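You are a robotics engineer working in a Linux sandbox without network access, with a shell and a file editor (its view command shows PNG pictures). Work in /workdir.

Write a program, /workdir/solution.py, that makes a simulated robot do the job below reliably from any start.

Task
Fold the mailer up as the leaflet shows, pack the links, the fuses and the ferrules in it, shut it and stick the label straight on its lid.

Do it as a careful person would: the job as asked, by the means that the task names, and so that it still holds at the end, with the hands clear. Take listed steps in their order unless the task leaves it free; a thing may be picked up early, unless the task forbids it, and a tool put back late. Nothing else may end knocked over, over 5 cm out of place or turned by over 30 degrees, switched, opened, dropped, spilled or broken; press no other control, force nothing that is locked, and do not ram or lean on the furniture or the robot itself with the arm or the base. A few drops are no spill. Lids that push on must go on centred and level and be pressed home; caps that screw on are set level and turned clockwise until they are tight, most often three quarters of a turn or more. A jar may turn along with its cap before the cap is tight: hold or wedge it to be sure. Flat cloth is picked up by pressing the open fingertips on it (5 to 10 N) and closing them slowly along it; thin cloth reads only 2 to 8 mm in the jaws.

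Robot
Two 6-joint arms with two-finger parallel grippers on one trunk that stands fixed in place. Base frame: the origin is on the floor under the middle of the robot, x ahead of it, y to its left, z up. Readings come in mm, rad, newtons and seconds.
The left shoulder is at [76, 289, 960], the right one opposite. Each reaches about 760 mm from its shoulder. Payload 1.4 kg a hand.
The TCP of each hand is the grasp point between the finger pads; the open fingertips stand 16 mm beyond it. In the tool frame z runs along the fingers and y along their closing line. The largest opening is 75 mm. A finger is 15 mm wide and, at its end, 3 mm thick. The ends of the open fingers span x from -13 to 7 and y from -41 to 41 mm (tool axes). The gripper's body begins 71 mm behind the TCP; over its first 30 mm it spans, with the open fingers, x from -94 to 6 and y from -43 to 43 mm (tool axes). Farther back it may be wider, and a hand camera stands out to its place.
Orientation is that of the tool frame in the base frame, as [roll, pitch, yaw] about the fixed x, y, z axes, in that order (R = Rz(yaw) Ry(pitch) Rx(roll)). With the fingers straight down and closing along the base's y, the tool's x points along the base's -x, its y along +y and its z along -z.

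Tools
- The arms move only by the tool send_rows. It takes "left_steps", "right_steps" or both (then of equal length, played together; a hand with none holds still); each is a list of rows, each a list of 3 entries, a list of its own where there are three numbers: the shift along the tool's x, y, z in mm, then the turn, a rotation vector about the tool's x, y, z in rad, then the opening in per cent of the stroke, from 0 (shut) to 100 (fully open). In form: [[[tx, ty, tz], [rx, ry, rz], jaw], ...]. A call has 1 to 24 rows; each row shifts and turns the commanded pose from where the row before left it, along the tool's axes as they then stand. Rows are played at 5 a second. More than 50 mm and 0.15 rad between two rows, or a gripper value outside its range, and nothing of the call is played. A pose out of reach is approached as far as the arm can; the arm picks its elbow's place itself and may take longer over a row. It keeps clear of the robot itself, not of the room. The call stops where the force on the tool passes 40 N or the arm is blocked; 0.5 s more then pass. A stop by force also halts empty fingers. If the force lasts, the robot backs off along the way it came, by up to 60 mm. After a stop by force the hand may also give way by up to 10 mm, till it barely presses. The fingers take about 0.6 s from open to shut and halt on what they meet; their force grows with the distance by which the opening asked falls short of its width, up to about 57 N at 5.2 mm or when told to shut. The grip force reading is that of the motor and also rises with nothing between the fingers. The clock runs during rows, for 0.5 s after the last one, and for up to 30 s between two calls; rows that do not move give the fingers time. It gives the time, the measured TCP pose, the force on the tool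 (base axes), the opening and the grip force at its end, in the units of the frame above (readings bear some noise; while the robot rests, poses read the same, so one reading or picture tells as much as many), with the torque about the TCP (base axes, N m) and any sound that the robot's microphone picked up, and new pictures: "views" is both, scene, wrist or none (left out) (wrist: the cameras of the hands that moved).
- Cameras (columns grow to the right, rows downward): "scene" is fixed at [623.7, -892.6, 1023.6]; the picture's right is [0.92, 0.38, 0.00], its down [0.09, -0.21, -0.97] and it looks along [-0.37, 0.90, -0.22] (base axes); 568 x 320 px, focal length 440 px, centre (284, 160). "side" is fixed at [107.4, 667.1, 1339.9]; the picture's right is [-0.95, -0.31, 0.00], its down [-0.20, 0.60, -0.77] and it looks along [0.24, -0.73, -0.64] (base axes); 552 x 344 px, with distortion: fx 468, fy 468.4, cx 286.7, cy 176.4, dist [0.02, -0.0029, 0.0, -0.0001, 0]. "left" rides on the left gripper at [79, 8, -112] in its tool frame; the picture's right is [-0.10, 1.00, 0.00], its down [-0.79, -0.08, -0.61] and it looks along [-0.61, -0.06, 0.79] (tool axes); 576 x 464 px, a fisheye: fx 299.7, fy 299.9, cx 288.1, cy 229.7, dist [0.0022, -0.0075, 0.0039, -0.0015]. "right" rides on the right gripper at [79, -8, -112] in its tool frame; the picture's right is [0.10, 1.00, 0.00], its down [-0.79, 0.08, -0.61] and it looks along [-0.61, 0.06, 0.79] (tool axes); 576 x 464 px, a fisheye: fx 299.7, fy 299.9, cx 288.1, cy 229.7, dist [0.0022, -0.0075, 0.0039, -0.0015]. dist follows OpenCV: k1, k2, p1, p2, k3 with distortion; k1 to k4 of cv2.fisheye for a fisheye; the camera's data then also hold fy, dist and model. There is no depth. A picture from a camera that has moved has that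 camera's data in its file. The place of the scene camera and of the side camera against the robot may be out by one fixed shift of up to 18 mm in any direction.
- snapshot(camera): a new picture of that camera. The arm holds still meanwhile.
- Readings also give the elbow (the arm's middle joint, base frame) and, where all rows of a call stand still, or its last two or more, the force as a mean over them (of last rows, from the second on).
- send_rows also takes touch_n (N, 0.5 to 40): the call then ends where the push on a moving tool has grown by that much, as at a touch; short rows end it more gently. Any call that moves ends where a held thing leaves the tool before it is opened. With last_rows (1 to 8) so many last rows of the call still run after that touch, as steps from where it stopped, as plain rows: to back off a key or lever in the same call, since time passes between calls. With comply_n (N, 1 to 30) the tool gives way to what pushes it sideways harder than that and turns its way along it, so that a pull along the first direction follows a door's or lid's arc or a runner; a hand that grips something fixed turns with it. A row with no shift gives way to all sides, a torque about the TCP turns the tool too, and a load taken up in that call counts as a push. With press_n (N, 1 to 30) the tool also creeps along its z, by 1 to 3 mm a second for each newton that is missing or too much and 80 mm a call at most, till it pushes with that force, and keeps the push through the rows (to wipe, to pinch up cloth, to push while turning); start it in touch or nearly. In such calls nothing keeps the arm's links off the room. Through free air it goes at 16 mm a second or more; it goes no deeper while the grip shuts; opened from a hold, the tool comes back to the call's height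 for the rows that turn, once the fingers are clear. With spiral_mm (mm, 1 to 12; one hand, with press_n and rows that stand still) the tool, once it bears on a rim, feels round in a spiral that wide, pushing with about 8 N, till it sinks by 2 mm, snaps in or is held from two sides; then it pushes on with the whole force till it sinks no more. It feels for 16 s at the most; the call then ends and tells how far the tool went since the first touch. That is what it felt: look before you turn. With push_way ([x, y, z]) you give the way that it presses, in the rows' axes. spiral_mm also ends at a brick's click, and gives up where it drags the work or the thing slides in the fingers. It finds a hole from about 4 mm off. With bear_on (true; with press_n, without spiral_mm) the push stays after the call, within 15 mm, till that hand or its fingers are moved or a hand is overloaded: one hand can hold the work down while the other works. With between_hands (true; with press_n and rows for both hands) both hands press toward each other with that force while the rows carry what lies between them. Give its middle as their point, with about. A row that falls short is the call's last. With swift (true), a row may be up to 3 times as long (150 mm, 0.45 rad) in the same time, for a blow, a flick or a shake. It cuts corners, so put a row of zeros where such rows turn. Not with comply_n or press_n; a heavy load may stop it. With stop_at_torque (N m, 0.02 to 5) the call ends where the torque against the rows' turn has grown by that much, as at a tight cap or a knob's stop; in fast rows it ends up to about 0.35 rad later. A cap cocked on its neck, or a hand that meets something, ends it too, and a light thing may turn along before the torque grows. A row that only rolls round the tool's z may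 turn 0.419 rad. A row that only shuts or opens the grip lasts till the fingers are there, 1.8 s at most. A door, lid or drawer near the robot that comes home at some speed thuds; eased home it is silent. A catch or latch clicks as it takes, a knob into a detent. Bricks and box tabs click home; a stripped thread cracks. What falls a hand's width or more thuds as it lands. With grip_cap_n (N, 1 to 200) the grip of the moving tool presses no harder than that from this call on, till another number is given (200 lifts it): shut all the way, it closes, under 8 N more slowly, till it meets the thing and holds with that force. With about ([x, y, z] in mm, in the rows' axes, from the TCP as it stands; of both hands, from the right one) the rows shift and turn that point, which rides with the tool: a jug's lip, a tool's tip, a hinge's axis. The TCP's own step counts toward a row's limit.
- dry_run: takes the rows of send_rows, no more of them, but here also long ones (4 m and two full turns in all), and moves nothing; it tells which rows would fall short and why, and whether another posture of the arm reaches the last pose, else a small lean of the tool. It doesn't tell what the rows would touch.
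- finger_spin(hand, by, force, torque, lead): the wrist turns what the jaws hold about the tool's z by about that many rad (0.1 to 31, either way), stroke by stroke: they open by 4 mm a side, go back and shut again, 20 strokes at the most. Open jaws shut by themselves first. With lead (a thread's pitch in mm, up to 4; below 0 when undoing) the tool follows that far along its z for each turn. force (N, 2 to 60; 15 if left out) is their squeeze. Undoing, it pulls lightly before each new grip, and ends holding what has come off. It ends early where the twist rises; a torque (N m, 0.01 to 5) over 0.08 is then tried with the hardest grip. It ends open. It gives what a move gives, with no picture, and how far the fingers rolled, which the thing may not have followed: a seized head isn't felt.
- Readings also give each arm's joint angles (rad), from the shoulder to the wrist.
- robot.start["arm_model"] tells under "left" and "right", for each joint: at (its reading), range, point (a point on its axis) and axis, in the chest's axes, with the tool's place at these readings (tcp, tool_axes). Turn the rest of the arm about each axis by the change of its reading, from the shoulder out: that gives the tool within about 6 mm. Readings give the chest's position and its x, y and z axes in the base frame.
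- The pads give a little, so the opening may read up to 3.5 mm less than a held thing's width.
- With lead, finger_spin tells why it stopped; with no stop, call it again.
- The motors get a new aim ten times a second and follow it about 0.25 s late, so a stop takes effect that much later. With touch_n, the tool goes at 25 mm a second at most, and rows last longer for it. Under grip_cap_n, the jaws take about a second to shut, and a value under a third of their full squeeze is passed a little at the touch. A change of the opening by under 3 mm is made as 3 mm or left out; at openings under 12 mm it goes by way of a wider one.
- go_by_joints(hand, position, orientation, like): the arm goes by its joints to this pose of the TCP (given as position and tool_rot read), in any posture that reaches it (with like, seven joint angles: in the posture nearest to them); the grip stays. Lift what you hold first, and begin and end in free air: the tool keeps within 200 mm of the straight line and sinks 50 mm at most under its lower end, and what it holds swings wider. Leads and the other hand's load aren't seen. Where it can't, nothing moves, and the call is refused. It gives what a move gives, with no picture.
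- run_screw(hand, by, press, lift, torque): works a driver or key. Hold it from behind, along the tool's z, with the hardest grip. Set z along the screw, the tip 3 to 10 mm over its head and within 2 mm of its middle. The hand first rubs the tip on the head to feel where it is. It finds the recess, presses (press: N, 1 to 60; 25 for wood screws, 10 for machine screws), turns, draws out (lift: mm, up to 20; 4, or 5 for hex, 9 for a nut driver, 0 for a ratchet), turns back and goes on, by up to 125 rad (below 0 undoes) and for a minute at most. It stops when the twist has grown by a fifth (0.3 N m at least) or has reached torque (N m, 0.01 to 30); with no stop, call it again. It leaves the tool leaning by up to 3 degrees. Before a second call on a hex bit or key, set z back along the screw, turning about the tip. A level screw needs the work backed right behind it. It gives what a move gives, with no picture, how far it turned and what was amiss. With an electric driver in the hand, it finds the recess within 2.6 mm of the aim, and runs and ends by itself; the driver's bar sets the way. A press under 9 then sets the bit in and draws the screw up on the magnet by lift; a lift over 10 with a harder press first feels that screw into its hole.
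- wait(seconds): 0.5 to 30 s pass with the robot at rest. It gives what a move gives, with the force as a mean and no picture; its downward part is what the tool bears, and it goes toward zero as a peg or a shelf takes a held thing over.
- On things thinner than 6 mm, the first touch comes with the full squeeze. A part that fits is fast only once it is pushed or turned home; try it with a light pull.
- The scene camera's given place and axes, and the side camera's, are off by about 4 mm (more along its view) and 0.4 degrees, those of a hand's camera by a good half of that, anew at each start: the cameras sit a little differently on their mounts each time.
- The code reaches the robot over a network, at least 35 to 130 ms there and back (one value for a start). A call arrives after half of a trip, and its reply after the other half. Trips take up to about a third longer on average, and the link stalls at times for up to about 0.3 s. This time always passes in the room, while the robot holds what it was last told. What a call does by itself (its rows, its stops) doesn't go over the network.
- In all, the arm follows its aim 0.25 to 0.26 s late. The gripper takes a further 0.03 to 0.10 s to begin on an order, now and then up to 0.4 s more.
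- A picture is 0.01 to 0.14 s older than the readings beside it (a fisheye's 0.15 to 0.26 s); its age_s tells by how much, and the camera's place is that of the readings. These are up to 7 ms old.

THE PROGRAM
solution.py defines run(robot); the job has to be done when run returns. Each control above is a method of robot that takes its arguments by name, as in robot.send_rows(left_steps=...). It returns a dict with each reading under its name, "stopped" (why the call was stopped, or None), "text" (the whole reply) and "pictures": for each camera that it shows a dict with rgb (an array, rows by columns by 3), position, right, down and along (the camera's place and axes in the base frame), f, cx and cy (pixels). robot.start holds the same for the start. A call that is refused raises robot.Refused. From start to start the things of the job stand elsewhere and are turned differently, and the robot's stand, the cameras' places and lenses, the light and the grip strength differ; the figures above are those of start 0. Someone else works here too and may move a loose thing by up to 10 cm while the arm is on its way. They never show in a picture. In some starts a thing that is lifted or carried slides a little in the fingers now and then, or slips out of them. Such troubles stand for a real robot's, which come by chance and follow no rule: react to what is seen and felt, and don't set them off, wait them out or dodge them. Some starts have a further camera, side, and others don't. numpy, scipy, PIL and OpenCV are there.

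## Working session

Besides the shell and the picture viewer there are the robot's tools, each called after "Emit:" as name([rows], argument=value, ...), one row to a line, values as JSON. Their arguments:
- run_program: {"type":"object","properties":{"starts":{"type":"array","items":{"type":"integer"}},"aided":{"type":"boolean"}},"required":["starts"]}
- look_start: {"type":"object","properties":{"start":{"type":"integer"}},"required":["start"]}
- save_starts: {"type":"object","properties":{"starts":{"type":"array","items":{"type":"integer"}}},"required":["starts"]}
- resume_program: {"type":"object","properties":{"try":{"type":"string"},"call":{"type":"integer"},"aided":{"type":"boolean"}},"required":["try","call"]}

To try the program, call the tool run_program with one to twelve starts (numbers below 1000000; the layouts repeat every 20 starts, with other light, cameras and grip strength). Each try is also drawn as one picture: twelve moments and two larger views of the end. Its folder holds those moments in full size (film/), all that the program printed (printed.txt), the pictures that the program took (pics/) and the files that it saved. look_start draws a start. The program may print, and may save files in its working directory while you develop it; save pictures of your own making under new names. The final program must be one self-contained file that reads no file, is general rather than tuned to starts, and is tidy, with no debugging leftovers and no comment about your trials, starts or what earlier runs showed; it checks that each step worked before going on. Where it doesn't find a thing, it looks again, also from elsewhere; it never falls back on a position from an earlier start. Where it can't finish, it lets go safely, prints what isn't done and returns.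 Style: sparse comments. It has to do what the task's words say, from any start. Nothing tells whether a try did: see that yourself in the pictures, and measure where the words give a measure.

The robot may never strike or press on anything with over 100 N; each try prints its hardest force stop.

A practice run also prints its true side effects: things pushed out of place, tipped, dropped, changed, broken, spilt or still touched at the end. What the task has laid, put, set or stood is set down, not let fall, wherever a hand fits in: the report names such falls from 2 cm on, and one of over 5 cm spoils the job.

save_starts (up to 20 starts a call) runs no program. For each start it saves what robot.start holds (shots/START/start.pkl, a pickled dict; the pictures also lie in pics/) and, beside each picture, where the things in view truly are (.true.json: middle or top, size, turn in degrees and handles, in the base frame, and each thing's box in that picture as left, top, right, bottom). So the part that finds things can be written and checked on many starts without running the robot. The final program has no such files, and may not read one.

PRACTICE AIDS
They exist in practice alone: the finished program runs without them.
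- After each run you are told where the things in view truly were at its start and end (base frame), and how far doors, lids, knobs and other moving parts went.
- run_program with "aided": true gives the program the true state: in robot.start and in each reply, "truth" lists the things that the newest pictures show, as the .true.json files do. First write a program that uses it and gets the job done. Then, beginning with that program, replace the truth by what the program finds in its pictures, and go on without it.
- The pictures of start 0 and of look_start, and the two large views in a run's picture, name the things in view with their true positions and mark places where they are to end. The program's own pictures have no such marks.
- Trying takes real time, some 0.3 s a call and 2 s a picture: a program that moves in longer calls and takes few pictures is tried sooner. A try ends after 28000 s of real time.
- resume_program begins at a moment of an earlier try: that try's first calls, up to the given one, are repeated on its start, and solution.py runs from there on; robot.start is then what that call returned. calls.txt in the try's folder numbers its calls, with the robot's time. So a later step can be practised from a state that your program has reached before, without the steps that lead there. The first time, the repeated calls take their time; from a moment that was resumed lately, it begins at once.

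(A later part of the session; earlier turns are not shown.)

View /workdir/v/a.png

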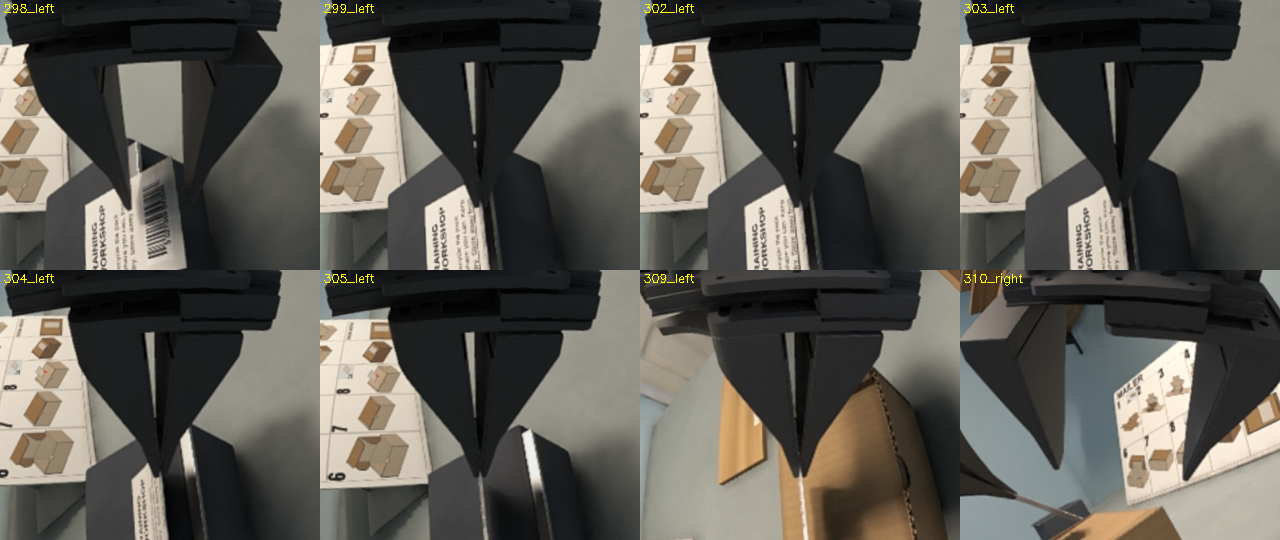

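```bash
cd /workdir && ls && wc -l src/*.py x_dev.py steps.py && cat src/a_math.py src/b_motion.py
```

```text
ang.py
b.py
build.py
calib1.pkl
calib1.py
calib2.py
calib3.py
clr.py
coll.py
coll2.py
d.py
e1.py
e2.py
f.sh
fing.py
fitcap.py
flatfit.py
geo.py
layouts.py
lg.sh
log.txt
lr.sh
mont.py
pics
r
rep.py
runs
scan.py
shots
solution.py
src
st
start0
steps.py
steps_keep.py
steps_old.py
steps_v2.py
steps_v3.py
t.py
tab.py
v
w
x_calib.py
x_card.py
x_dev.py
x_rig.py
  148 src/a_math.py
  151 src/b_motion.py
  110 src/c_card.py
  203 src/e_fold.py
  166 src/f_pack.py
   85 x_dev.py
  264 steps.py
 1127 total
import math
import re
from typing import NamedTuple

import cv2
import numpy as np
from numpy.linalg import norm
from scipy.ndimage import map_coordinates
from scipy.spatial.transform import Rotation

HANDS = LEFT, RIGHT = 'left', 'right'
OTHER = {LEFT: RIGHT, RIGHT: LEFT}
UP = np.array([0.0, 0.0, 1.0])
TIP = 16.0


# ---------------------------------------------------------------- geometry

def sind(a):
    return math.sin(math.radians(a))


def cosd(a):
    return math.cos(math.radians(a))


def tand(a):
    return math.tan(math.radians(a))


def atand(t):
    return math.degrees(math.atan(t))


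def unit(v):
    v = np.asarray(v, float)
    return v / norm(v)


def rot(v):
    return cv2.Rodrigues(np.asarray(v, float))[0]


def rotvec(R):
    return Rotation.from_matrix(R).as_rotvec()


def pose(p=(0, 0, 0), R=None):
    T = np.eye(4)
    T[:3, 3] = p
    if R is not None:
        T[:3, :3] = R
    return T


def inv(T):
    return pose(-T[:3, :3].T @ T[:3, 3], T[:3, :3].T)


def apply(T, P):
    return np.asarray(P, float) @ T[:3, :3].T + T[:3, 3]


def screw(point, axis, angle):
    R = rot(np.asarray(axis, float) * angle)
    return pose(point - R @ point, R)


def twist(x):
    return pose(x[:3], rot(x[3:6]))


def gap(A, B):
    return np.r_[B[:3, 3] - A[:3, 3], rotvec(B[:3, :3] @ A[:3, :3].T)]


def blend(A, B, s):
    d = gap(A, B) * s
    return pose(A[:3, 3] + d[:3], rot(d[3:]) @ A[:3, :3])


def axes(z, x):
    z = unit(z)
    x = unit(x - z * np.dot(x, z))
    return np.c_[x, np.cross(z, x), z]


def flat(x, y, z, yaw):
    return pose((x, y, z), rot(UP * yaw))


def yaw_of(T):
    return math.atan2(T[1, 0], T[0, 0])


def wrap(a):
    return (a + math.pi) % (2 * math.pi) - math.pi


# -------------------------------------------------------------- kinematics

SIDE = {'left': 1, 'right': -1}
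JOINT_AT = np.array([[60, 0, 919.1], [80, 0, 960], [80, 0, 1224], [325, 0, 1284], [399, 0, 1323.5], [434.3, 0, 1284]])
JOINT_ZERO = np.array([0, 0, math.pi / 2, 0, math.pi / 2, 0])
JOINT_LOW = np.array([-2.583, -1.535, 0.035, -1.535, 0.035, -2.059])
JOINT_HIGH = np.array([3.019, 2.059, 3.054, 1.535, 3.106, 2.059])
TOOL_ZERO = pose((565.3, 0, 1240), axes((1, 0, 0), (0, 0, -1)))
UPPER, FORE, FORE_TILT = 264.0, math.hypot(245, 60), math.atan2(60, 245)


def chain(hand, q):
    """The tool's pose, and each joint's point and axis, at joint angles q."""
    s = SIDE[hand]
    ways = np.array([[0, 0, -s], [0, 1, 0], [0, 1, 0], [0, 1, 0], [0, 0, s], [-s, 0, 0]], float)
    T = pose((0, 300 * s, 0))
    points, turned = [], []
    for at, way, angle in zip(JOINT_AT, ways, q - JOINT_ZERO):
        points.append(apply(T, at))
        turned.append(T[:3, :3] @ way)
        T = T @ screw(at, way, angle)
    return T @ TOOL_ZERO, np.array(points), np.array(turned)


def forward(hand, q):
    return chain(hand, q)[0]


def inverse(hand, T):
    """Elbow-up joint angles for a tool pose, and their least margin to a limit (negative: out of reach)."""
    s = SIDE[hand]
    w = apply(T, (-44, 0, -166.3)) - (60, 300 * s, 960)
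    heading = math.atan2(w[1], w[0])
    R = rot(-UP * heading) @ T[:3, :3]
    z = R[:, 2]
    pitch = math.atan2(-z[2], z[0])
    pitch += 2 * math.pi * (pitch < -2)
    swing = math.asin(np.clip(z[1], -1, 1))
    x = rot(-UP * swing) @ rot((0, -pitch, 0)) @ R[:, 0]
    roll = math.atan2(x[1], -x[2])
    r = math.hypot(w[0], w[1]) - 20 - 74 * math.cos(pitch)
    h = w[2] + 74 * math.sin(pitch)
    c = (r * r + h * h - UPPER ** 2 - FORE ** 2) / (2 * UPPER * FORE)
    bend = math.acos(np.clip(c, -1, 1))
    lean = math.atan2(r, h) - math.atan2(FORE * math.sin(bend), UPPER + FORE * math.cos(bend))
    elbow = bend + FORE_TILT
    q = np.array([-s * heading, lean, elbow, pitch - lean - elbow + math.pi / 2, math.pi / 2 + s * swing, -s * roll])
    margin = min((q - JOINT_LOW).min(), (JOINT_HIGH - q).min(), (0.97 - c) * 2)
    return q, margin


# ------------------------------------------------------------------ motion

FRICTION = np.array([3, 12, 7, 5, 7, 5.5]) * 1e-3
STIFFNESS = np.array([80, 80, 80, 10, 10, 10]) * 1e3
TO_TIP = pose((0, 0, TIP))
TO_TCP = pose((0, 0, -TIP))
NO_LOAD = np.zeros(6)


class Trouble(Exception):
    """A step did not work."""


class Way(NamedTuple):
    """Fingertip pose, opening, force and torque to exert there, and mm per row on the way to it."""
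    T: np.ndarray
    jaw: float
    load: np.ndarray = NO_LOAD
    step: float = 25

    def but(self, **changes):
        return self._replace(**changes)

    def pushing(self, force, at=(0, 0, 0)):
        return self.but(load=self.load + np.r_[force, np.cross(self.T[:3, :3] @ at, force)])

    def moved(self, shift, step=20):
        return self.but(T=pose(shift) @ self.T, load=NO_LOAD, step=step)

    def drawn_back(self, by, step=15):
        return self.moved(-by * self.T[:3, 2], step)


def read_pose(reply, hand):
    return pose(reply[hand + '_position'], Rotation.from_euler('xyz', reply[hand + '_tool_rot']).as_matrix())


class Arm:
    """Turns wanted fingertip poses and loads into rows for one soft arm."""

    def __init__(self, hand, reply):
        self.hand = hand
        self.offset = np.zeros(6)
        self.trim = np.zeros(6)
        self.drag = np.zeros(6)
        self.read(reply)
        self.command = read_pose(reply, hand)
        self.aim = Way(self.tip(), 75.0)

    def read(self, reply):
        self.q = inverse(self.hand, read_pose(reply, self.hand))[0]
        self.width = reply[self.hand + '_gripper_width']
        self.force = np.array(reply[self.hand + '_force'])

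    def tip(self):
        return forward(self.hand, self.q + self.offset) @ TO_TIP

    def joints(self, way):
        return inverse(self.hand, way.T @ TO_TCP)

    def expand(self, ways):
        out, a = [], self.aim
        for b in ways:
            d, load = gap(a.T, b.T), b.load - a.load
            n = 1 + int(max(norm(d[:3]) / b.step, norm(d[3:]) / 0.105, abs(b.jaw - a.jaw) / 20,
                            norm(load[:3]) / 3, norm(load[3:]) / 300))
            out += [Way(blend(a.T, b.T, s), a.jaw + (b.jaw - a.jaw) * s, a.load + load * s, b.step)
                    for s in np.arange(1, n + 1) / n]
            a = b
        return out

    def rows(self, ways):
        rows, last = [], self.joints(self.aim)[0]
        for way in ways:
            q = self.joints(way)[0]
            self.drag = np.clip(self.drag + 4 * (q - last), -FRICTION, FRICTION)
            last = q
            _, points, turns = chain(self.hand, q)
            torque = np.cross(turns, way.T[:3, 3] - points) @ way.load[:3] + turns @ way.load[3:]
            E = inv(self.command) @ forward(self.hand, q - self.offset + self.trim + self.drag + torque / STIFFNESS)
            x = np.r_[E[:3, 3], rotvec(E[:3, :3])]
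            x /= max(1, norm(x[:3]) / 49, norm(x[3:]) / 0.148)
            self.command = self.command @ twist(x)
            rows.append([x[:3].tolist(), x[3:].tolist(), float(np.clip(way.jaw / 0.75, 0, 100))])
        return rows

    def learn_sag(self):
        self.trim += 0.7 * np.clip(self.joints(self.aim)[0] - self.offset - self.q, -0.06, 0.06)

    def restart(self):
        """After a stop the command is the measured pose, and the arm has sagged from it."""
        self.command = forward(self.hand, self.q + self.trim * (self.aim.load[2] > -5))
        self.aim = Way(self.tip(), self.aim.jaw)


class Rig:
    """Both arms and the newest readings."""

    def __init__(self, robot):
        self.robot = robot
        self.arms = {hand: Arm(hand, robot.start) for hand in HANDS}
        self.pictures = {}
        self.heard = ''
        self.take(robot.start)

    def take(self, reply):
        if 'left_position' in reply:
            for arm in self.arms.values():
                arm.read(reply)
        self.pictures.update(reply.get('pictures', {}))
        self.heard += ' '.join(re.findall(r'heard.*', reply.get('text', '')))
        return reply

    def aim(self, hand):
        return self.arms[hand].aim

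    def wait(self, seconds):
        self.take(self.robot.wait(seconds=seconds))

    def move(self, paths, views='none', free=False, carrying=False, **options):
        """Plays each hand's ways; free tells that they end in free air."""
        plan = {hand: self.arms[hand].expand(ways) for hand, ways in paths.items()}
        count = max(map(len, plan.values()))
        plan = {hand: ways + ways[-1:] * (count - len(ways)) for hand, ways in plan.items()}
        for first in range(0, count, 24):
            rows = {hand + '_steps': self.arms[hand].rows(ways[first:first + 24]) for hand, ways in plan.items()}
            reply = self.take(self.robot.send_rows(**rows, views=views if first + 24 >= count else 'none', **options))
            why = reply['stopped'] or ''.join(re.findall(r'\w+ hand out of reach.*', reply['text'])[:1])
            row = re.search(r'row (\d+)', why)
            done = min(count, first + (int(row.group(1)) if row else 24))
            for hand, ways in plan.items():
                self.arms[hand].aim = ways[done - 1]
            if why:
                self.after_stop(why, plan, carrying)
                return self.move({hand: ways[done - 1:] for hand, ways in plan.items()}, views, free, **options)
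        if free:
            for hand in plan:
                self.arms[hand].learn_sag()

    def after_stop(self, why, moving, carrying):
        """Springy card that slips between the jaws stops a call too; then the holding hand presses anew."""
        loads = {hand: arm.aim.load for hand, arm in self.arms.items()}
        for arm in self.arms.values():
            arm.restart()
        if carrying or 'held thing' not in why:
            raise Trouble(why)
        for hand in HANDS:
            if hand not in moving and loads[hand].any():
                self.move({hand: [self.aim(hand).but(load=loads[hand])]})
```

```bash
cd /workdir && cat src/c_card.py src/e_fold.py src/f_pack.py
```

```text
# -------------------------------------------------------------- the mailer
# Its frame lies in the middle of the bottom: u toward the lid, v to the left. Lengths are mm, angles degrees.

TABLE = 720.0
HALF_CARD = 1.4


class Panel(NamedTuple):
    parent: str
    hinge: tuple
    axis: tuple
    outline: list


def rect(u0, u1, v0, v1):
    return [(u0, v0), (u1, v0), (u1, v1), (u0, v1)]


def mailer_panels():
    ear = [(54.5, 79.9), (57, 127), (104, 127), (119, 103), (120.5, 79.9)]
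    wing = [(125.5, 72), (127, 85), (131, 95), (142, 111), (155, 124), (167, 134), (194, 134), (216, 72)]
    inner = [(-48.3, 161.1), (48.3, 161.1), (45.5, 230), (-45.5, 230)]
    tuck = [(222.4, 68), (268, 66.5), (281, 61), (287, 47)]
    panels = {
        'bottom': Panel('', (0, 0), (0, 0), rect(-51.5, 51.5, -83.1, 83.1)),
        'front wall': Panel('bottom', (-51.5, 0), (0, 1), rect(-122.4, -51.5, -79.9, 79.9)),
        'back wall': Panel('bottom', (51.5, 0), (0, -1), rect(51.5, 122.4, -79.9, 79.9)),
        'lid': Panel('back wall', (122.4, 0), (0, -1), rect(122.4, 222.4, -72, 72)),
        'tuck flap': Panel('lid', (222.4, 0), (0, -1), tuck + [(u, -v) for u, v in reversed(tuck)])}
    for hand, s in SIDE.items():
        for name, parent, hinge, outline in (
                ('front ear', 'front wall', 79.9, [(-u, v) for u, v in ear]),
                ('back ear', 'back wall', 79.9, ear),
                ('lid wing', 'lid', 72, wing),
                ('outer wall', 'bottom', 83.1, rect(-52.8, 52.8, 83.1, 154.2)),
                ('wall top', hand + ' outer wall', 154.2, rect(-48.5, 48.5, 154.2, 161.1)),
                ('inner wall', hand + ' wall top', 161.1, inner)):
            panels[f'{hand} {name}'] = Panel(parent, (0, s * hinge), (s, 0), [(u, s * v) for u, v in outline])
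    return panels


PANELS = mailer_panels()


def panel_frames(angles):
    """Where each panel's flat coordinates lie in the mailer's frame."""
    frames = {'': np.eye(4)}
    for name, panel in PANELS.items():
        turn = screw(np.r_[panel.hinge, 0.0], np.r_[panel.axis, 0.0], math.radians(angles.get(name, 0)))
        frames[name] = frames[panel.parent] @ turn
    return frames


class Hand:
    """One arm's moves in the mailer's frame, mirrored so that v points to that arm's side."""

    def __init__(self, job, name):
        self.job, self.name = job, name
        self.arm = job.arms[name]
        self.mirror = np.array([1, SIDE[name], 1])

    @property
    def other(self):
        return self.job.hands[OTHER[self.name]]

    @property
    def aim(self):
        return self.arm.aim

    def vector(self, p):
        return self.job.box[:3, :3] @ (self.mirror * p)

    def local(self, p=(0, 0, 0)):
        return apply(inv(self.job.box) @ self.arm.tip(), p) * self.mirror

    def place(self, way):
        return apply(inv(self.job.box), way.T[:3, 3]) * self.mirror

    def way(self, p, back=0, out=0, cam=180, jaw=0, pad=0, force=(0, 0, 0), step=25):
        """Tips at p, the hand leaning back and outward, its camera toward cam; pad 1 or -1 puts one finger at p."""
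        m = self.mirror
        R = axes(-m * (-tand(back), tand(out), 1), m * (cosd(cam), sind(cam), 0))
        across = R[:, 1] * np.sign(R[:, 1] @ (m * (-1, 1, 0)))
        return Way(self.job.box @ pose(m * p - pad * jaw / 2 * across, R), jaw, np.r_[self.vector(force), 0, 0, 0], step)

    def shifted(self, way, shift, step=20):
        return way.moved(self.vector(shift), step)

    def turned(self, way, point, axis, angle):
        box, m = self.job.box, self.mirror
        turn = screw(m * np.array(point, float), m * np.array(axis) * m[1], math.radians(angle))
        return way.but(T=box @ turn @ inv(box) @ way.T)

    def flap(self, hinge, toward, along=0, **usual):
        """Ways at angle a, radius r and height n about a crease, pushing round it and pressing toward it."""
        flat_way = np.r_[toward, 0.0]

        def at(a, r, n=0, push=0, press=0, along=along, **changes):
            radial, ahead = flat_way * cosd(a) + UP * sind(a), UP * cosd(a) - flat_way * sind(a)
            p = np.r_[hinge, 0.0] + radial * r + ahead * n + along * abs(flat_way[[1, 0, 2]])
            return self.way(p, force=ahead * push - radial * press, **{**usual, **changes})
        return at

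    def move(self, *ways, **options):
        self.job.move({self.name: list(ways)}, **options)

    def reach(self, *ways, **options):
        self.move(*ways, free=True, **options)


# ----------------------------------------------------------------- holding

def hold(hand, u, v, back=0, out=40, cam=90, jaw=0, press=20):
    """Presses the card on the table."""
    def at(z, **changes):
        return hand.way((u, v, z), back, out, cam, jaw, **changes)
    hand.reach(at(60), at(22))
    hand.move(at(12), at(0, step=4), at(1, force=(0, 0, -press)))


def let_go(hand, up=60):
    way = hand.aim
    hand.reach(way.but(load=NO_LOAD), way.moved(UP * up))


def grip_front_wall(hand, press=20):
    def at(jaw, **changes):
        return hand.way((-51.5, 32, 51), 0, 48, 90, jaw, **changes)
    hand.reach(hand.way((-50, 130, 140), 5, 40, 100, 44), at(44).drawn_back(55))
    hand.move(at(44, step=10), at(0), at(0), at(0), grip_cap_n=200)
    if hand.arm.width > 6:
        raise Trouble('the front wall is not between the fingers')
    hand.move(at(0, force=(0, 0, -press)))


def free_front_wall(hand):
    way = hand.aim.but(load=NO_LOAD)
    hand.move(way, way.but(jaw=40), way.but(jaw=44))
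    hand.reach(hand.aim.drawn_back(60), rest(hand))


def rest(hand):
    return hand.way((-20, 190, 150), 10, 30, 120)


# ------------------------------------------------------ front and back wall

def pin(hand, hinge, toward, length, to=60, press=9, follow=0.5, **lean):
    """Raises a flat panel by pushing on its far edge toward its crease."""
    holder, key, r = hand.other, 'out' if toward[1] else 'back', length + 2
    at, held = hand.flap(hinge, toward, **lean), holder.aim

    def arc(a, press, radius=r, n=-1.4, push=1.5, step=7):
        return at(a, radius, n, push, press, step=step, **{key: lean.get(key, 0) + follow * max(a - 8, 0)})
    hand.reach(at(0, r + 12, 30), at(0, r + 12, 14))
    hand.move(at(0, r + 12, 4, step=10), at(0, r + 12, -2.4, step=2.5), at(0, r + 12, -1.4, -6))
    hand.job.move({hand.name: [at(0, r + 1, -1.4, -5.5, 3, step=2.5)] + [at(0, r, -1.4, -5.5, press * f) for f in (0.6, 0.8, 1)],
                   holder.name: [held] * 4 + [held.pushing(hand.vector(np.r_[toward, 0]) * 3.5)]})
    rising = zip(np.linspace(10, to, 4)[1:], (press, press * 0.8, press * 0.6))
    hand.move(arc(0, press, push=0), arc(10, press, step=5), *[arc(a, p) for a, p in rising])
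    hand.job.move({hand.name: [arc(to, 0), arc(to, 0, length + 25, 10, 0, 10)], holder.name: [held]}, 'wrist')


# ---------------------------------------------------------------- the sides

# Per ear angle: the hand's lean, the way it leans (0 outward, 90 to the front) and its camera's way.
BACK_EAR = ((0, 28, 50, 75, 100, 125, 155), (46, 48, 51, 51, 46, 40, 38), (2, 22, 35, 47, 58, 76, 88),
            (180, 185, 188, 188, 182, 180, 180))
FRONT_EAR = ((0, 30, 60, 90, 125, 155), (45, 45, 45, 45, 45, 45), (26, 13, 6, 3, -2, -5), (90, 90, 88, 86, 85, 85))


def behind_flap(hand, hinge, end, angle, r, z, table, push=0, gap=5, step=9):
    """The fingertip behind a flap that swings about an upright crease at the back (end 1) or front (-1)."""
    lean, way, cam = (np.interp(angle, table[0], row) for row in table[1:])
    radial, ahead = np.array([-end * sind(angle), cosd(angle), 0]), np.array([-end * cosd(angle), -sind(angle), 0])
    return hand.way(np.r_[hinge, z] + radial * r - ahead * gap, atand(tand(lean) * sind(way)),
                    atand(tand(lean) * cosd(way)), cam, force=ahead * push, step=step)


def fold_ear(hand, end, low):
    """A wall that nothing holds tips over unless its ear is pushed at the very foot."""
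    job = hand.job
    name = f"{hand.name} {'back' if end > 0 else 'front'} ear"

    def at(e, r=31, push=0, gap=5):
        z = np.interp(e, (-5, 10, 40, 90), (8, 4, 4, 7)) if low else 15
        way = behind_flap(hand, (51.5 * end, 79.9), end, e, r, z, BACK_EAR if end > 0 else FRONT_EAR, push, gap)
        return way.pushing(-UP * push * low * np.interp(e, (0, 15, 40, 80), (0, 0.9, 0.9, 0)))
    start = job.angles[name]
    first = at(start, 36, gap=20)
    hand.reach(hand.shifted(first, (0, 50, 65), 25), hand.shifted(first, (0, 32, 20)))
    arc = ((-12, 36), (0, 36), (20, 36), (40, 35), (60, 33), (80, 31), (100, 30), (120, 30), (138, 30), (152, 30))
    hand.move(hand.shifted(first, (0, 0, 4), 8), *[at(e, r, 2.3) for e, r in arc if e > start - 5])
    job.wait(8)
    hand.reach(at(130), at(100), at(75), hand.shifted(at(75), (0, 30, 10)), hand.shifted(at(75), (0, 60, 70)), views='wrist')
    job.look(hand, name)
    job.need(name, 80, 110)


def trim_back_wall(hand, goal=86.5):
    """Short of upright the ear is in the side wall's way, past upright the wing; a touch on the wing sets it."""
    job = hand.job
    at = hand.flap((51.5, 0), (1, 0), out=58, along=112, step=10)
    beyond = {1: 1.5, -1: 1.5}
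    for _ in range(4):
        start = job.angles['back wall']
        if abs(start - goal) <= 2.3:
            return
        way = 1 if start < goal else -1
        gap = -8.5 if way > 0 else 22
        near = at(start - 5 * way, 112, gap - 4 * way)
        clear = [hand.shifted(near, (0, 55, 25)), hand.shifted(near, (-50, 80, 45))]
        hand.reach(*clear[::-1])
        hand.move(near, at(goal + beyond[way] * way, 112, gap, 0.3 * way, step=5))
        hand.reach(near, *clear, views='wrist')
        job.look(hand, 'back wall')
        beyond[way] += (goal - job.angles['back wall']) * way
    job.need('back wall', 82, 90)


def across(a):
    return np.array([0, cosd(a), sind(a)])


def on_inner_wall(outer, top, inner, r):
    """A point on the inner wall's back, r from its crease, and the way to push it on."""
    a = outer + top + inner
    return (0, 83.1, 0) + 71.1 * across(outer) + 6.9 * across(outer + top) + r * across(a) - 1.4 * across(a + 90), across(a + 90)


def stand_side(hand):
    """Lifts the inner wall's edge, gets a finger under it and carries it up and in, the outer wall following."""
    job, side = hand.job, hand.name

    def under(outer, top, inner, depth, lean, back, push=1):
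        a = max(outer + top + inner, 99 - lean)
        p = on_inner_wall(outer, top, inner, 69)[0] - depth * across(a) - 2 * across(a + 90)
        return hand.way(p, back, lean, force=across(a + 90) * push, step=8)
    hand.reach(hand.way((-25, 239, 90), 0, 2))
    pin(hand, (-25, 159), (0, 1), 69, to=68, press=11, follow=0.35, out=2)
    job.look(hand, side + ' inner wall')
    raised = job.need(side + ' inner wall', 10, 60)
    depth = min(69 * sind(raised), 20)
    first = under(0, 0, raised, depth, 25, 0, 0)
    hand.move(*[hand.shifted(first, (0, v, z), step) for v, z, step in ((25, 30, 20), (12, 3, 10), (10, -1, 3), (1, -1, 3))])
    hand.move(under(2, 8, raised + 10, depth, 30, 5), under(12, 10, raised + 15, 22, 32, 15), under(30, 10, raised + 12, 25, 35, 25),
              under(55, 8, raised + 8, 27, 35, 30), under(80, 8, raised + 8, 27, 32, 30), under(92, 10, raised + 10, 27, 30, 30),
              views='wrist')
    job.look(hand, side + ' outer wall')
    job.need(side + ' outer wall', 65)


PALM = (6, 0, -88)


def astride(hand, v, z, jaw, down=0, roll=0, pry=0):
    """The fingers on both sides of the side wall, the palm on its rim, the inner fingertip prying outward."""
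    way = hand.turned(hand.way((24, v, z), 43, 0, jaw=jaw, step=5), (0, v, 76), (1, 0, 0), roll)
    return way.pushing(hand.vector((0, -1.5 * (down > 0) - pry, -down)), PALM).pushing(hand.vector((0, pry, 0)))


def roll_side(hand):
    """One finger keeps the outer wall upright while the other rolls the inner wall over and down."""
    def one(a, lean, jaw):
        p, ahead = on_inner_wall(92, 12, a - 104, 42)
        return hand.way(p + (9, 0, 0), 39, lean, 180, jaw, -1, ahead * 2.5, 8)

    def two(a, r, z, u, press=1.5):
        p = (u, 81, 78) + r * across(a) - 1.4 * across(a + 90)
        d = (u, 82, z) - p
        return hand.way(p, 42, atand(-d[2] / d[1]), 180, min(75, norm(d)), -1, across(a + 90) * 2.3 - (0, press, 0), 7)
    hand.move(one(146, 8, 0), *[one(148, 8, jaw) for jaw in (15, 30, 45, 60, 75)], one(160, 28, 75))
    hand.move(two(170, 42, 60, 14), two(185, 43, 58, 16), two(205, 45, 51, 19), two(232, 45, 40, 22), two(248, 45, 33, 23, 2),
              astride(hand, 78.5, 22, 16, 2), astride(hand, 77.5, 19, 16, 7), astride(hand, 77.5, 19, 16, 7))


def latch_side(hand):
    """The palm presses the rim while the tab is slid over its narrow slot, outward and then back."""
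    job = hand.job
    job.heard = ''
    v = hand.local(PALM)[1]

    def sweep(rows, *stages):
        steps = np.vstack([np.linspace(a, b, rows) for a, b in zip(stages, stages[1:])])
        hand.move(*[astride(hand, v, 17, *step) for step in steps])
    for pry, down in ((11, 22), (15, 24), (19, 24)):
        sweep(7, (16, 7, 7, 0), (16, down, 8, 0), (16, down, 10, pry / 2), (16, down, 12, pry))
        if 'click' not in job.heard:
            sweep(7, (16, down, 12, pry), (20, down, 12, 0), (23, 8, 10, 0), (23, down, 10, 0))
        if 'click' in job.heard:
            break
    hand.move(*[astride(hand, v + 2, 16, 26, 25, 3)] * 6, astride(hand, v, 21, 30), astride(hand, v, 32, 44))
    hand.reach(hand.shifted(astride(hand, 79.7, 32, 44), (-15, 0, 80), 15), views='wrist')
    job.look(hand, hand.name + ' outer wall')
    if 'click' not in job.heard:
        raise Trouble(f'the {hand.name} tab did not click home')


def fold_side(hand, first):
    grip_front_wall(hand.other)
    hand.reach(hand.way((20, 200, 130), 5, 40))
    fold_ear(hand, 1, first)
    fold_ear(hand, -1, False)
    if first:
        trim_back_wall(hand)
    hand.reach(hand.way((-10, 210, 130), 5, 20, 135))
    stand_side(hand)
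    roll_side(hand)
    latch_side(hand)
    hand.reach(rest(hand))
    free_front_wall(hand.other)


# ----------------------------------------------------------------- packing

CARTON = np.array([76.0, 46.0, 16.0])


def pack(hand, name, floor):
    """Takes a carton by its long sides and sets it down in the box at the given height."""
    job = hand.job
    held = hand.way((8, 0, floor + 3.5), 33, 0, 180, 66)
    grip = inv(job.box @ pose((5, 0, floor + CARTON[2] / 2))) @ held.T

    def around(carton):
        ways = [held.but(T=carton @ flat(0, 0, 0, turn) @ grip) for turn in (0, math.pi)]
        return max(ways, key=lambda way: hand.arm.joints(way)[1])

    def round_wing(way):
        u, v, _ = hand.place(way)
        return [hand.way(p, 33, 0, 180, way.jaw) for p in ((min(u, 150), max(v, 225), 98), (-15, 225, 98), (-15, 120, 98))]
    above = around(job.find(name)).moved(UP * 80, 25)
    hand.reach(*round_wing(above)[1::-1], above, views='wrist')
    pick = around(job.find(name, hand))
    hand.reach(pick.moved(UP * 25))
    hand.move(pick.but(step=6), pick.but(jaw=52))
    hand.move(*[pick.but(jaw=0)] * 6, grip_cap_n=10)
    if not 40 < hand.arm.width < 50:
        raise Trouble(f'the {name} are not between the fingers')
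    above, held = hand.aim.moved(UP * 85, 12), held.but(jaw=0)
    over = hand.shifted(held, (-6, 0, 88 - floor))
    hand.reach(above, *round_wing(above), over, views='wrist', carrying=True)
    hand.reach(hand.shifted(held, (0, 0, 14), 10), carrying=True)
    hand.move(hand.shifted(held, (0, 0, 1), 4), carrying=True)
    hand.move(*[hand.aim.but(jaw=60)] * 3)
    hand.reach(over.but(jaw=60, step=12), hand.way((-15, 120, 98), 33, 0, 180, 60), views='wrist')


# ---------------------------------------------------------------- shutting

LID_HINGE = np.array([51.5, 0, 70.9])
WING = ((0, 30, 60, 90, 120, 158), (52, 55, 58, 62, 65, 68), (-1, 4, 14, 27, 42, 52), (180,) * 6)


def forth(a):
    """Straight up at 0, toward the front at 90."""
    return np.array([-sind(a), 0, cosd(a)])


def on_lid(lid, r, n=HALF_CARD):
    return LID_HINGE + r * forth(lid) - n * forth(lid + 90)


def on_tuck(lid, tuck, r, n=HALF_CARD):
    return on_lid(lid, 100, 0) + r * forth(lid + tuck) - n * forth(lid + tuck + 90)


def grip_lid(hand):
    def at(jaw, **changes):
        return hand.way(on_lid(hand.job.angles['lid'], 42, 0) + (0, 60, 0), 0, 70, 90, jaw, **changes)
    hand.reach(hand.way((10, 200, 180), 5, 55, 100, 44), at(44).drawn_back(95))
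    hand.move(at(44, step=12), at(0), at(0), at(0), grip_cap_n=200)
    if hand.arm.width > 6:
        raise Trouble('the lid is not between the fingers')
    hand.move(at(0, force=(-1.5, 0, -5)))


def free_lid(hand):
    way = hand.aim.but(load=NO_LOAD)
    hand.move(way, way.but(jaw=40), way.but(jaw=44))
    hand.reach(hand.aim.drawn_back(95), hand.way((-10, 200, 170), 5, 50, 100))


def fold_tuck(hand, top=108):
    """The hand on the lid pushes back as hard as this one pushes on the flap."""
    job, holder = hand.job, hand.other
    held = holder.aim

    def at(k, n=5, push=0):
        p = on_tuck(0, k, np.interp(k, (0, 50), (55, 50)), n) + (0, 12, 0)
        return hand.way(p, np.interp(k, (20, 146), (-5, 22)), 42, 90, force=forth(k + 90) * push, step=10)
    start = job.angles['tuck flap']
    first = at(start, 18)
    hand.reach(hand.way((0, 170, 250), 0, 40, 100), hand.shifted(first, (0, 50, 40)))
    hand.move(first.but(step=12), at(start, 5, 2))
    arc = [at(k, 4, 4.5) for k in np.linspace(start, top, 20)]
    job.move({hand.name: arc, holder.name: [held.pushing(-way.load[:3] * (1, 1, 0)) for way in arc]}, 'wrist')
    job.move({hand.name: [at(top), at(80), at(45)], holder.name: [held]})
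    hand.reach(hand.shifted(at(45), (0, 60, 25)), views='wrist')
    job.look(hand, 'tuck flap')
    job.need('tuck flap', 40, 80)


def fold_wing(hand, force):
    job, name = hand.job, hand.name + ' lid wing'

    def at(e, r=38, push=0, gap=5):
        return behind_flap(hand, (51.5, 72), 1, e, r, 108, WING, push, gap)
    for more in (0, 1.5, 3):
        start = job.angles[name]
        first = at(start, 40, gap=20)
        if start < 45:
            hand.reach(hand.shifted(first, (0, 45, 70), 25))
        hand.reach(hand.shifted(first, (0, 35, 25)))
        hand.move(first, *[at(e, push=np.interp(e, (90, 150), (2.4, force + more))) for e in np.linspace(start, 158, 9)])
        job.wait(8)
        hand.reach(at(135), at(105), at(75), hand.shifted(at(75), (0, 70, 25)), views='wrist')
        job.look(hand, name)
        if job.angles[name] > 86:
            break
    job.need(name, 83, 104)


def shut_lid(hand):
    """One fingertip on the tuck flap and one on the lid steer the flap in behind the front wall."""
    job = hand.job
    slack = job.angles['tuck flap']

    def between(far, near, force):
        line = far - near
        return hand.way((far + near) / 2 + (0, 10, 3), atand(line[2] / line[0]), 35, 90, norm(line), force=force, step=7)

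    def flap_push(lid, tuck):
        return forth(lid + tuck + 90) * 4.5 * min(1, (tuck - slack) / 60)

    def lead(lid, tuck, jaw, n=HALF_CARD):
        near = on_tuck(lid, tuck, 42, n)
        return between(near - jaw * forth(85), near, flap_push(lid, tuck))

    def pinch(lid, tuck, r):
        return between(on_lid(lid, r), on_tuck(lid, tuck, 42), flap_push(lid, tuck) + forth(lid + 90) * np.interp(lid, (15, 50), (1.3, 3.3)))

    def press(lid, jaw, back, down):
        return between(on_lid(lid, 68), on_lid(lid, 68) + jaw * forth(90 + back), (0, 0, -down))
    start = job.angles['lid']
    first = lead(start, slack, 60, 12)
    hand.reach(hand.shifted(first, (-10, 80, 25)), hand.shifted(first, (0, 0, 15)))
    hand.move(first, lead(start + 2, 78, 60), lead(start + 6, 92, 54), pinch(15, 95, 80), pinch(24, 96, 76), pinch(33, 98, 72),
              pinch(38, 106, 69), pinch(41, 118, 67), pinch(44, 130, 66), pinch(52, 130, 66), pinch(63, 126, 66), views='wrist')
    hand.move(press(66, 52, 22, 4), press(76, 62, 8, 5), press(88, 62, 0, 8), press(91, 62, 0, 14), views='wrist')
    job.wait(20)
    hand.reach(press(88, 62, 0, 0), hand.shifted(press(88, 62, 0, 0), (0, 0, 70)), views='wrist')
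    job.look(hand, 'lid')


# --------------------------------------------------------------- the label

LABEL = np.array([75.0, 55.0])
LABEL_GRIP = 12.0
LID_TOP = 72.0


def label_way(frame, u, z, back=45, jaw=0, step=6):
    """The fingertips above or below the label's middle line; frame is where the label lies."""
    R = rot((0, math.radians(90 - back), 0)) @ axes((cosd(10), sind(10), 0), (0, 1, 0))
    return Way(frame @ pose((u - LABEL[0] / 2, 0, z), R), jaw, step=step)


def peel_label(hand):
    job = hand.job
    hand.reach(label_way(job.find('label'), -40, 70, jaw=30, step=25), views='wrist')
    frame = job.find('label', hand)
    hand.reach(label_way(frame, -22, 6, jaw=26, step=15))
    hand.reach(label_way(frame, -10, 1, jaw=26), views='wrist')
    hand.move(label_way(frame, LABEL_GRIP, 0, jaw=26, step=4), *[label_way(frame, LABEL_GRIP, 0)] * 4, grip_cap_n=200)
    hand.move(label_way(frame, LABEL_GRIP + 3, 15), label_way(frame, LABEL_GRIP + 8, 35), label_way(frame, LABEL_GRIP + 10, 60),
              label_way(frame, LABEL_GRIP, 95, step=12), views='wrist')
```

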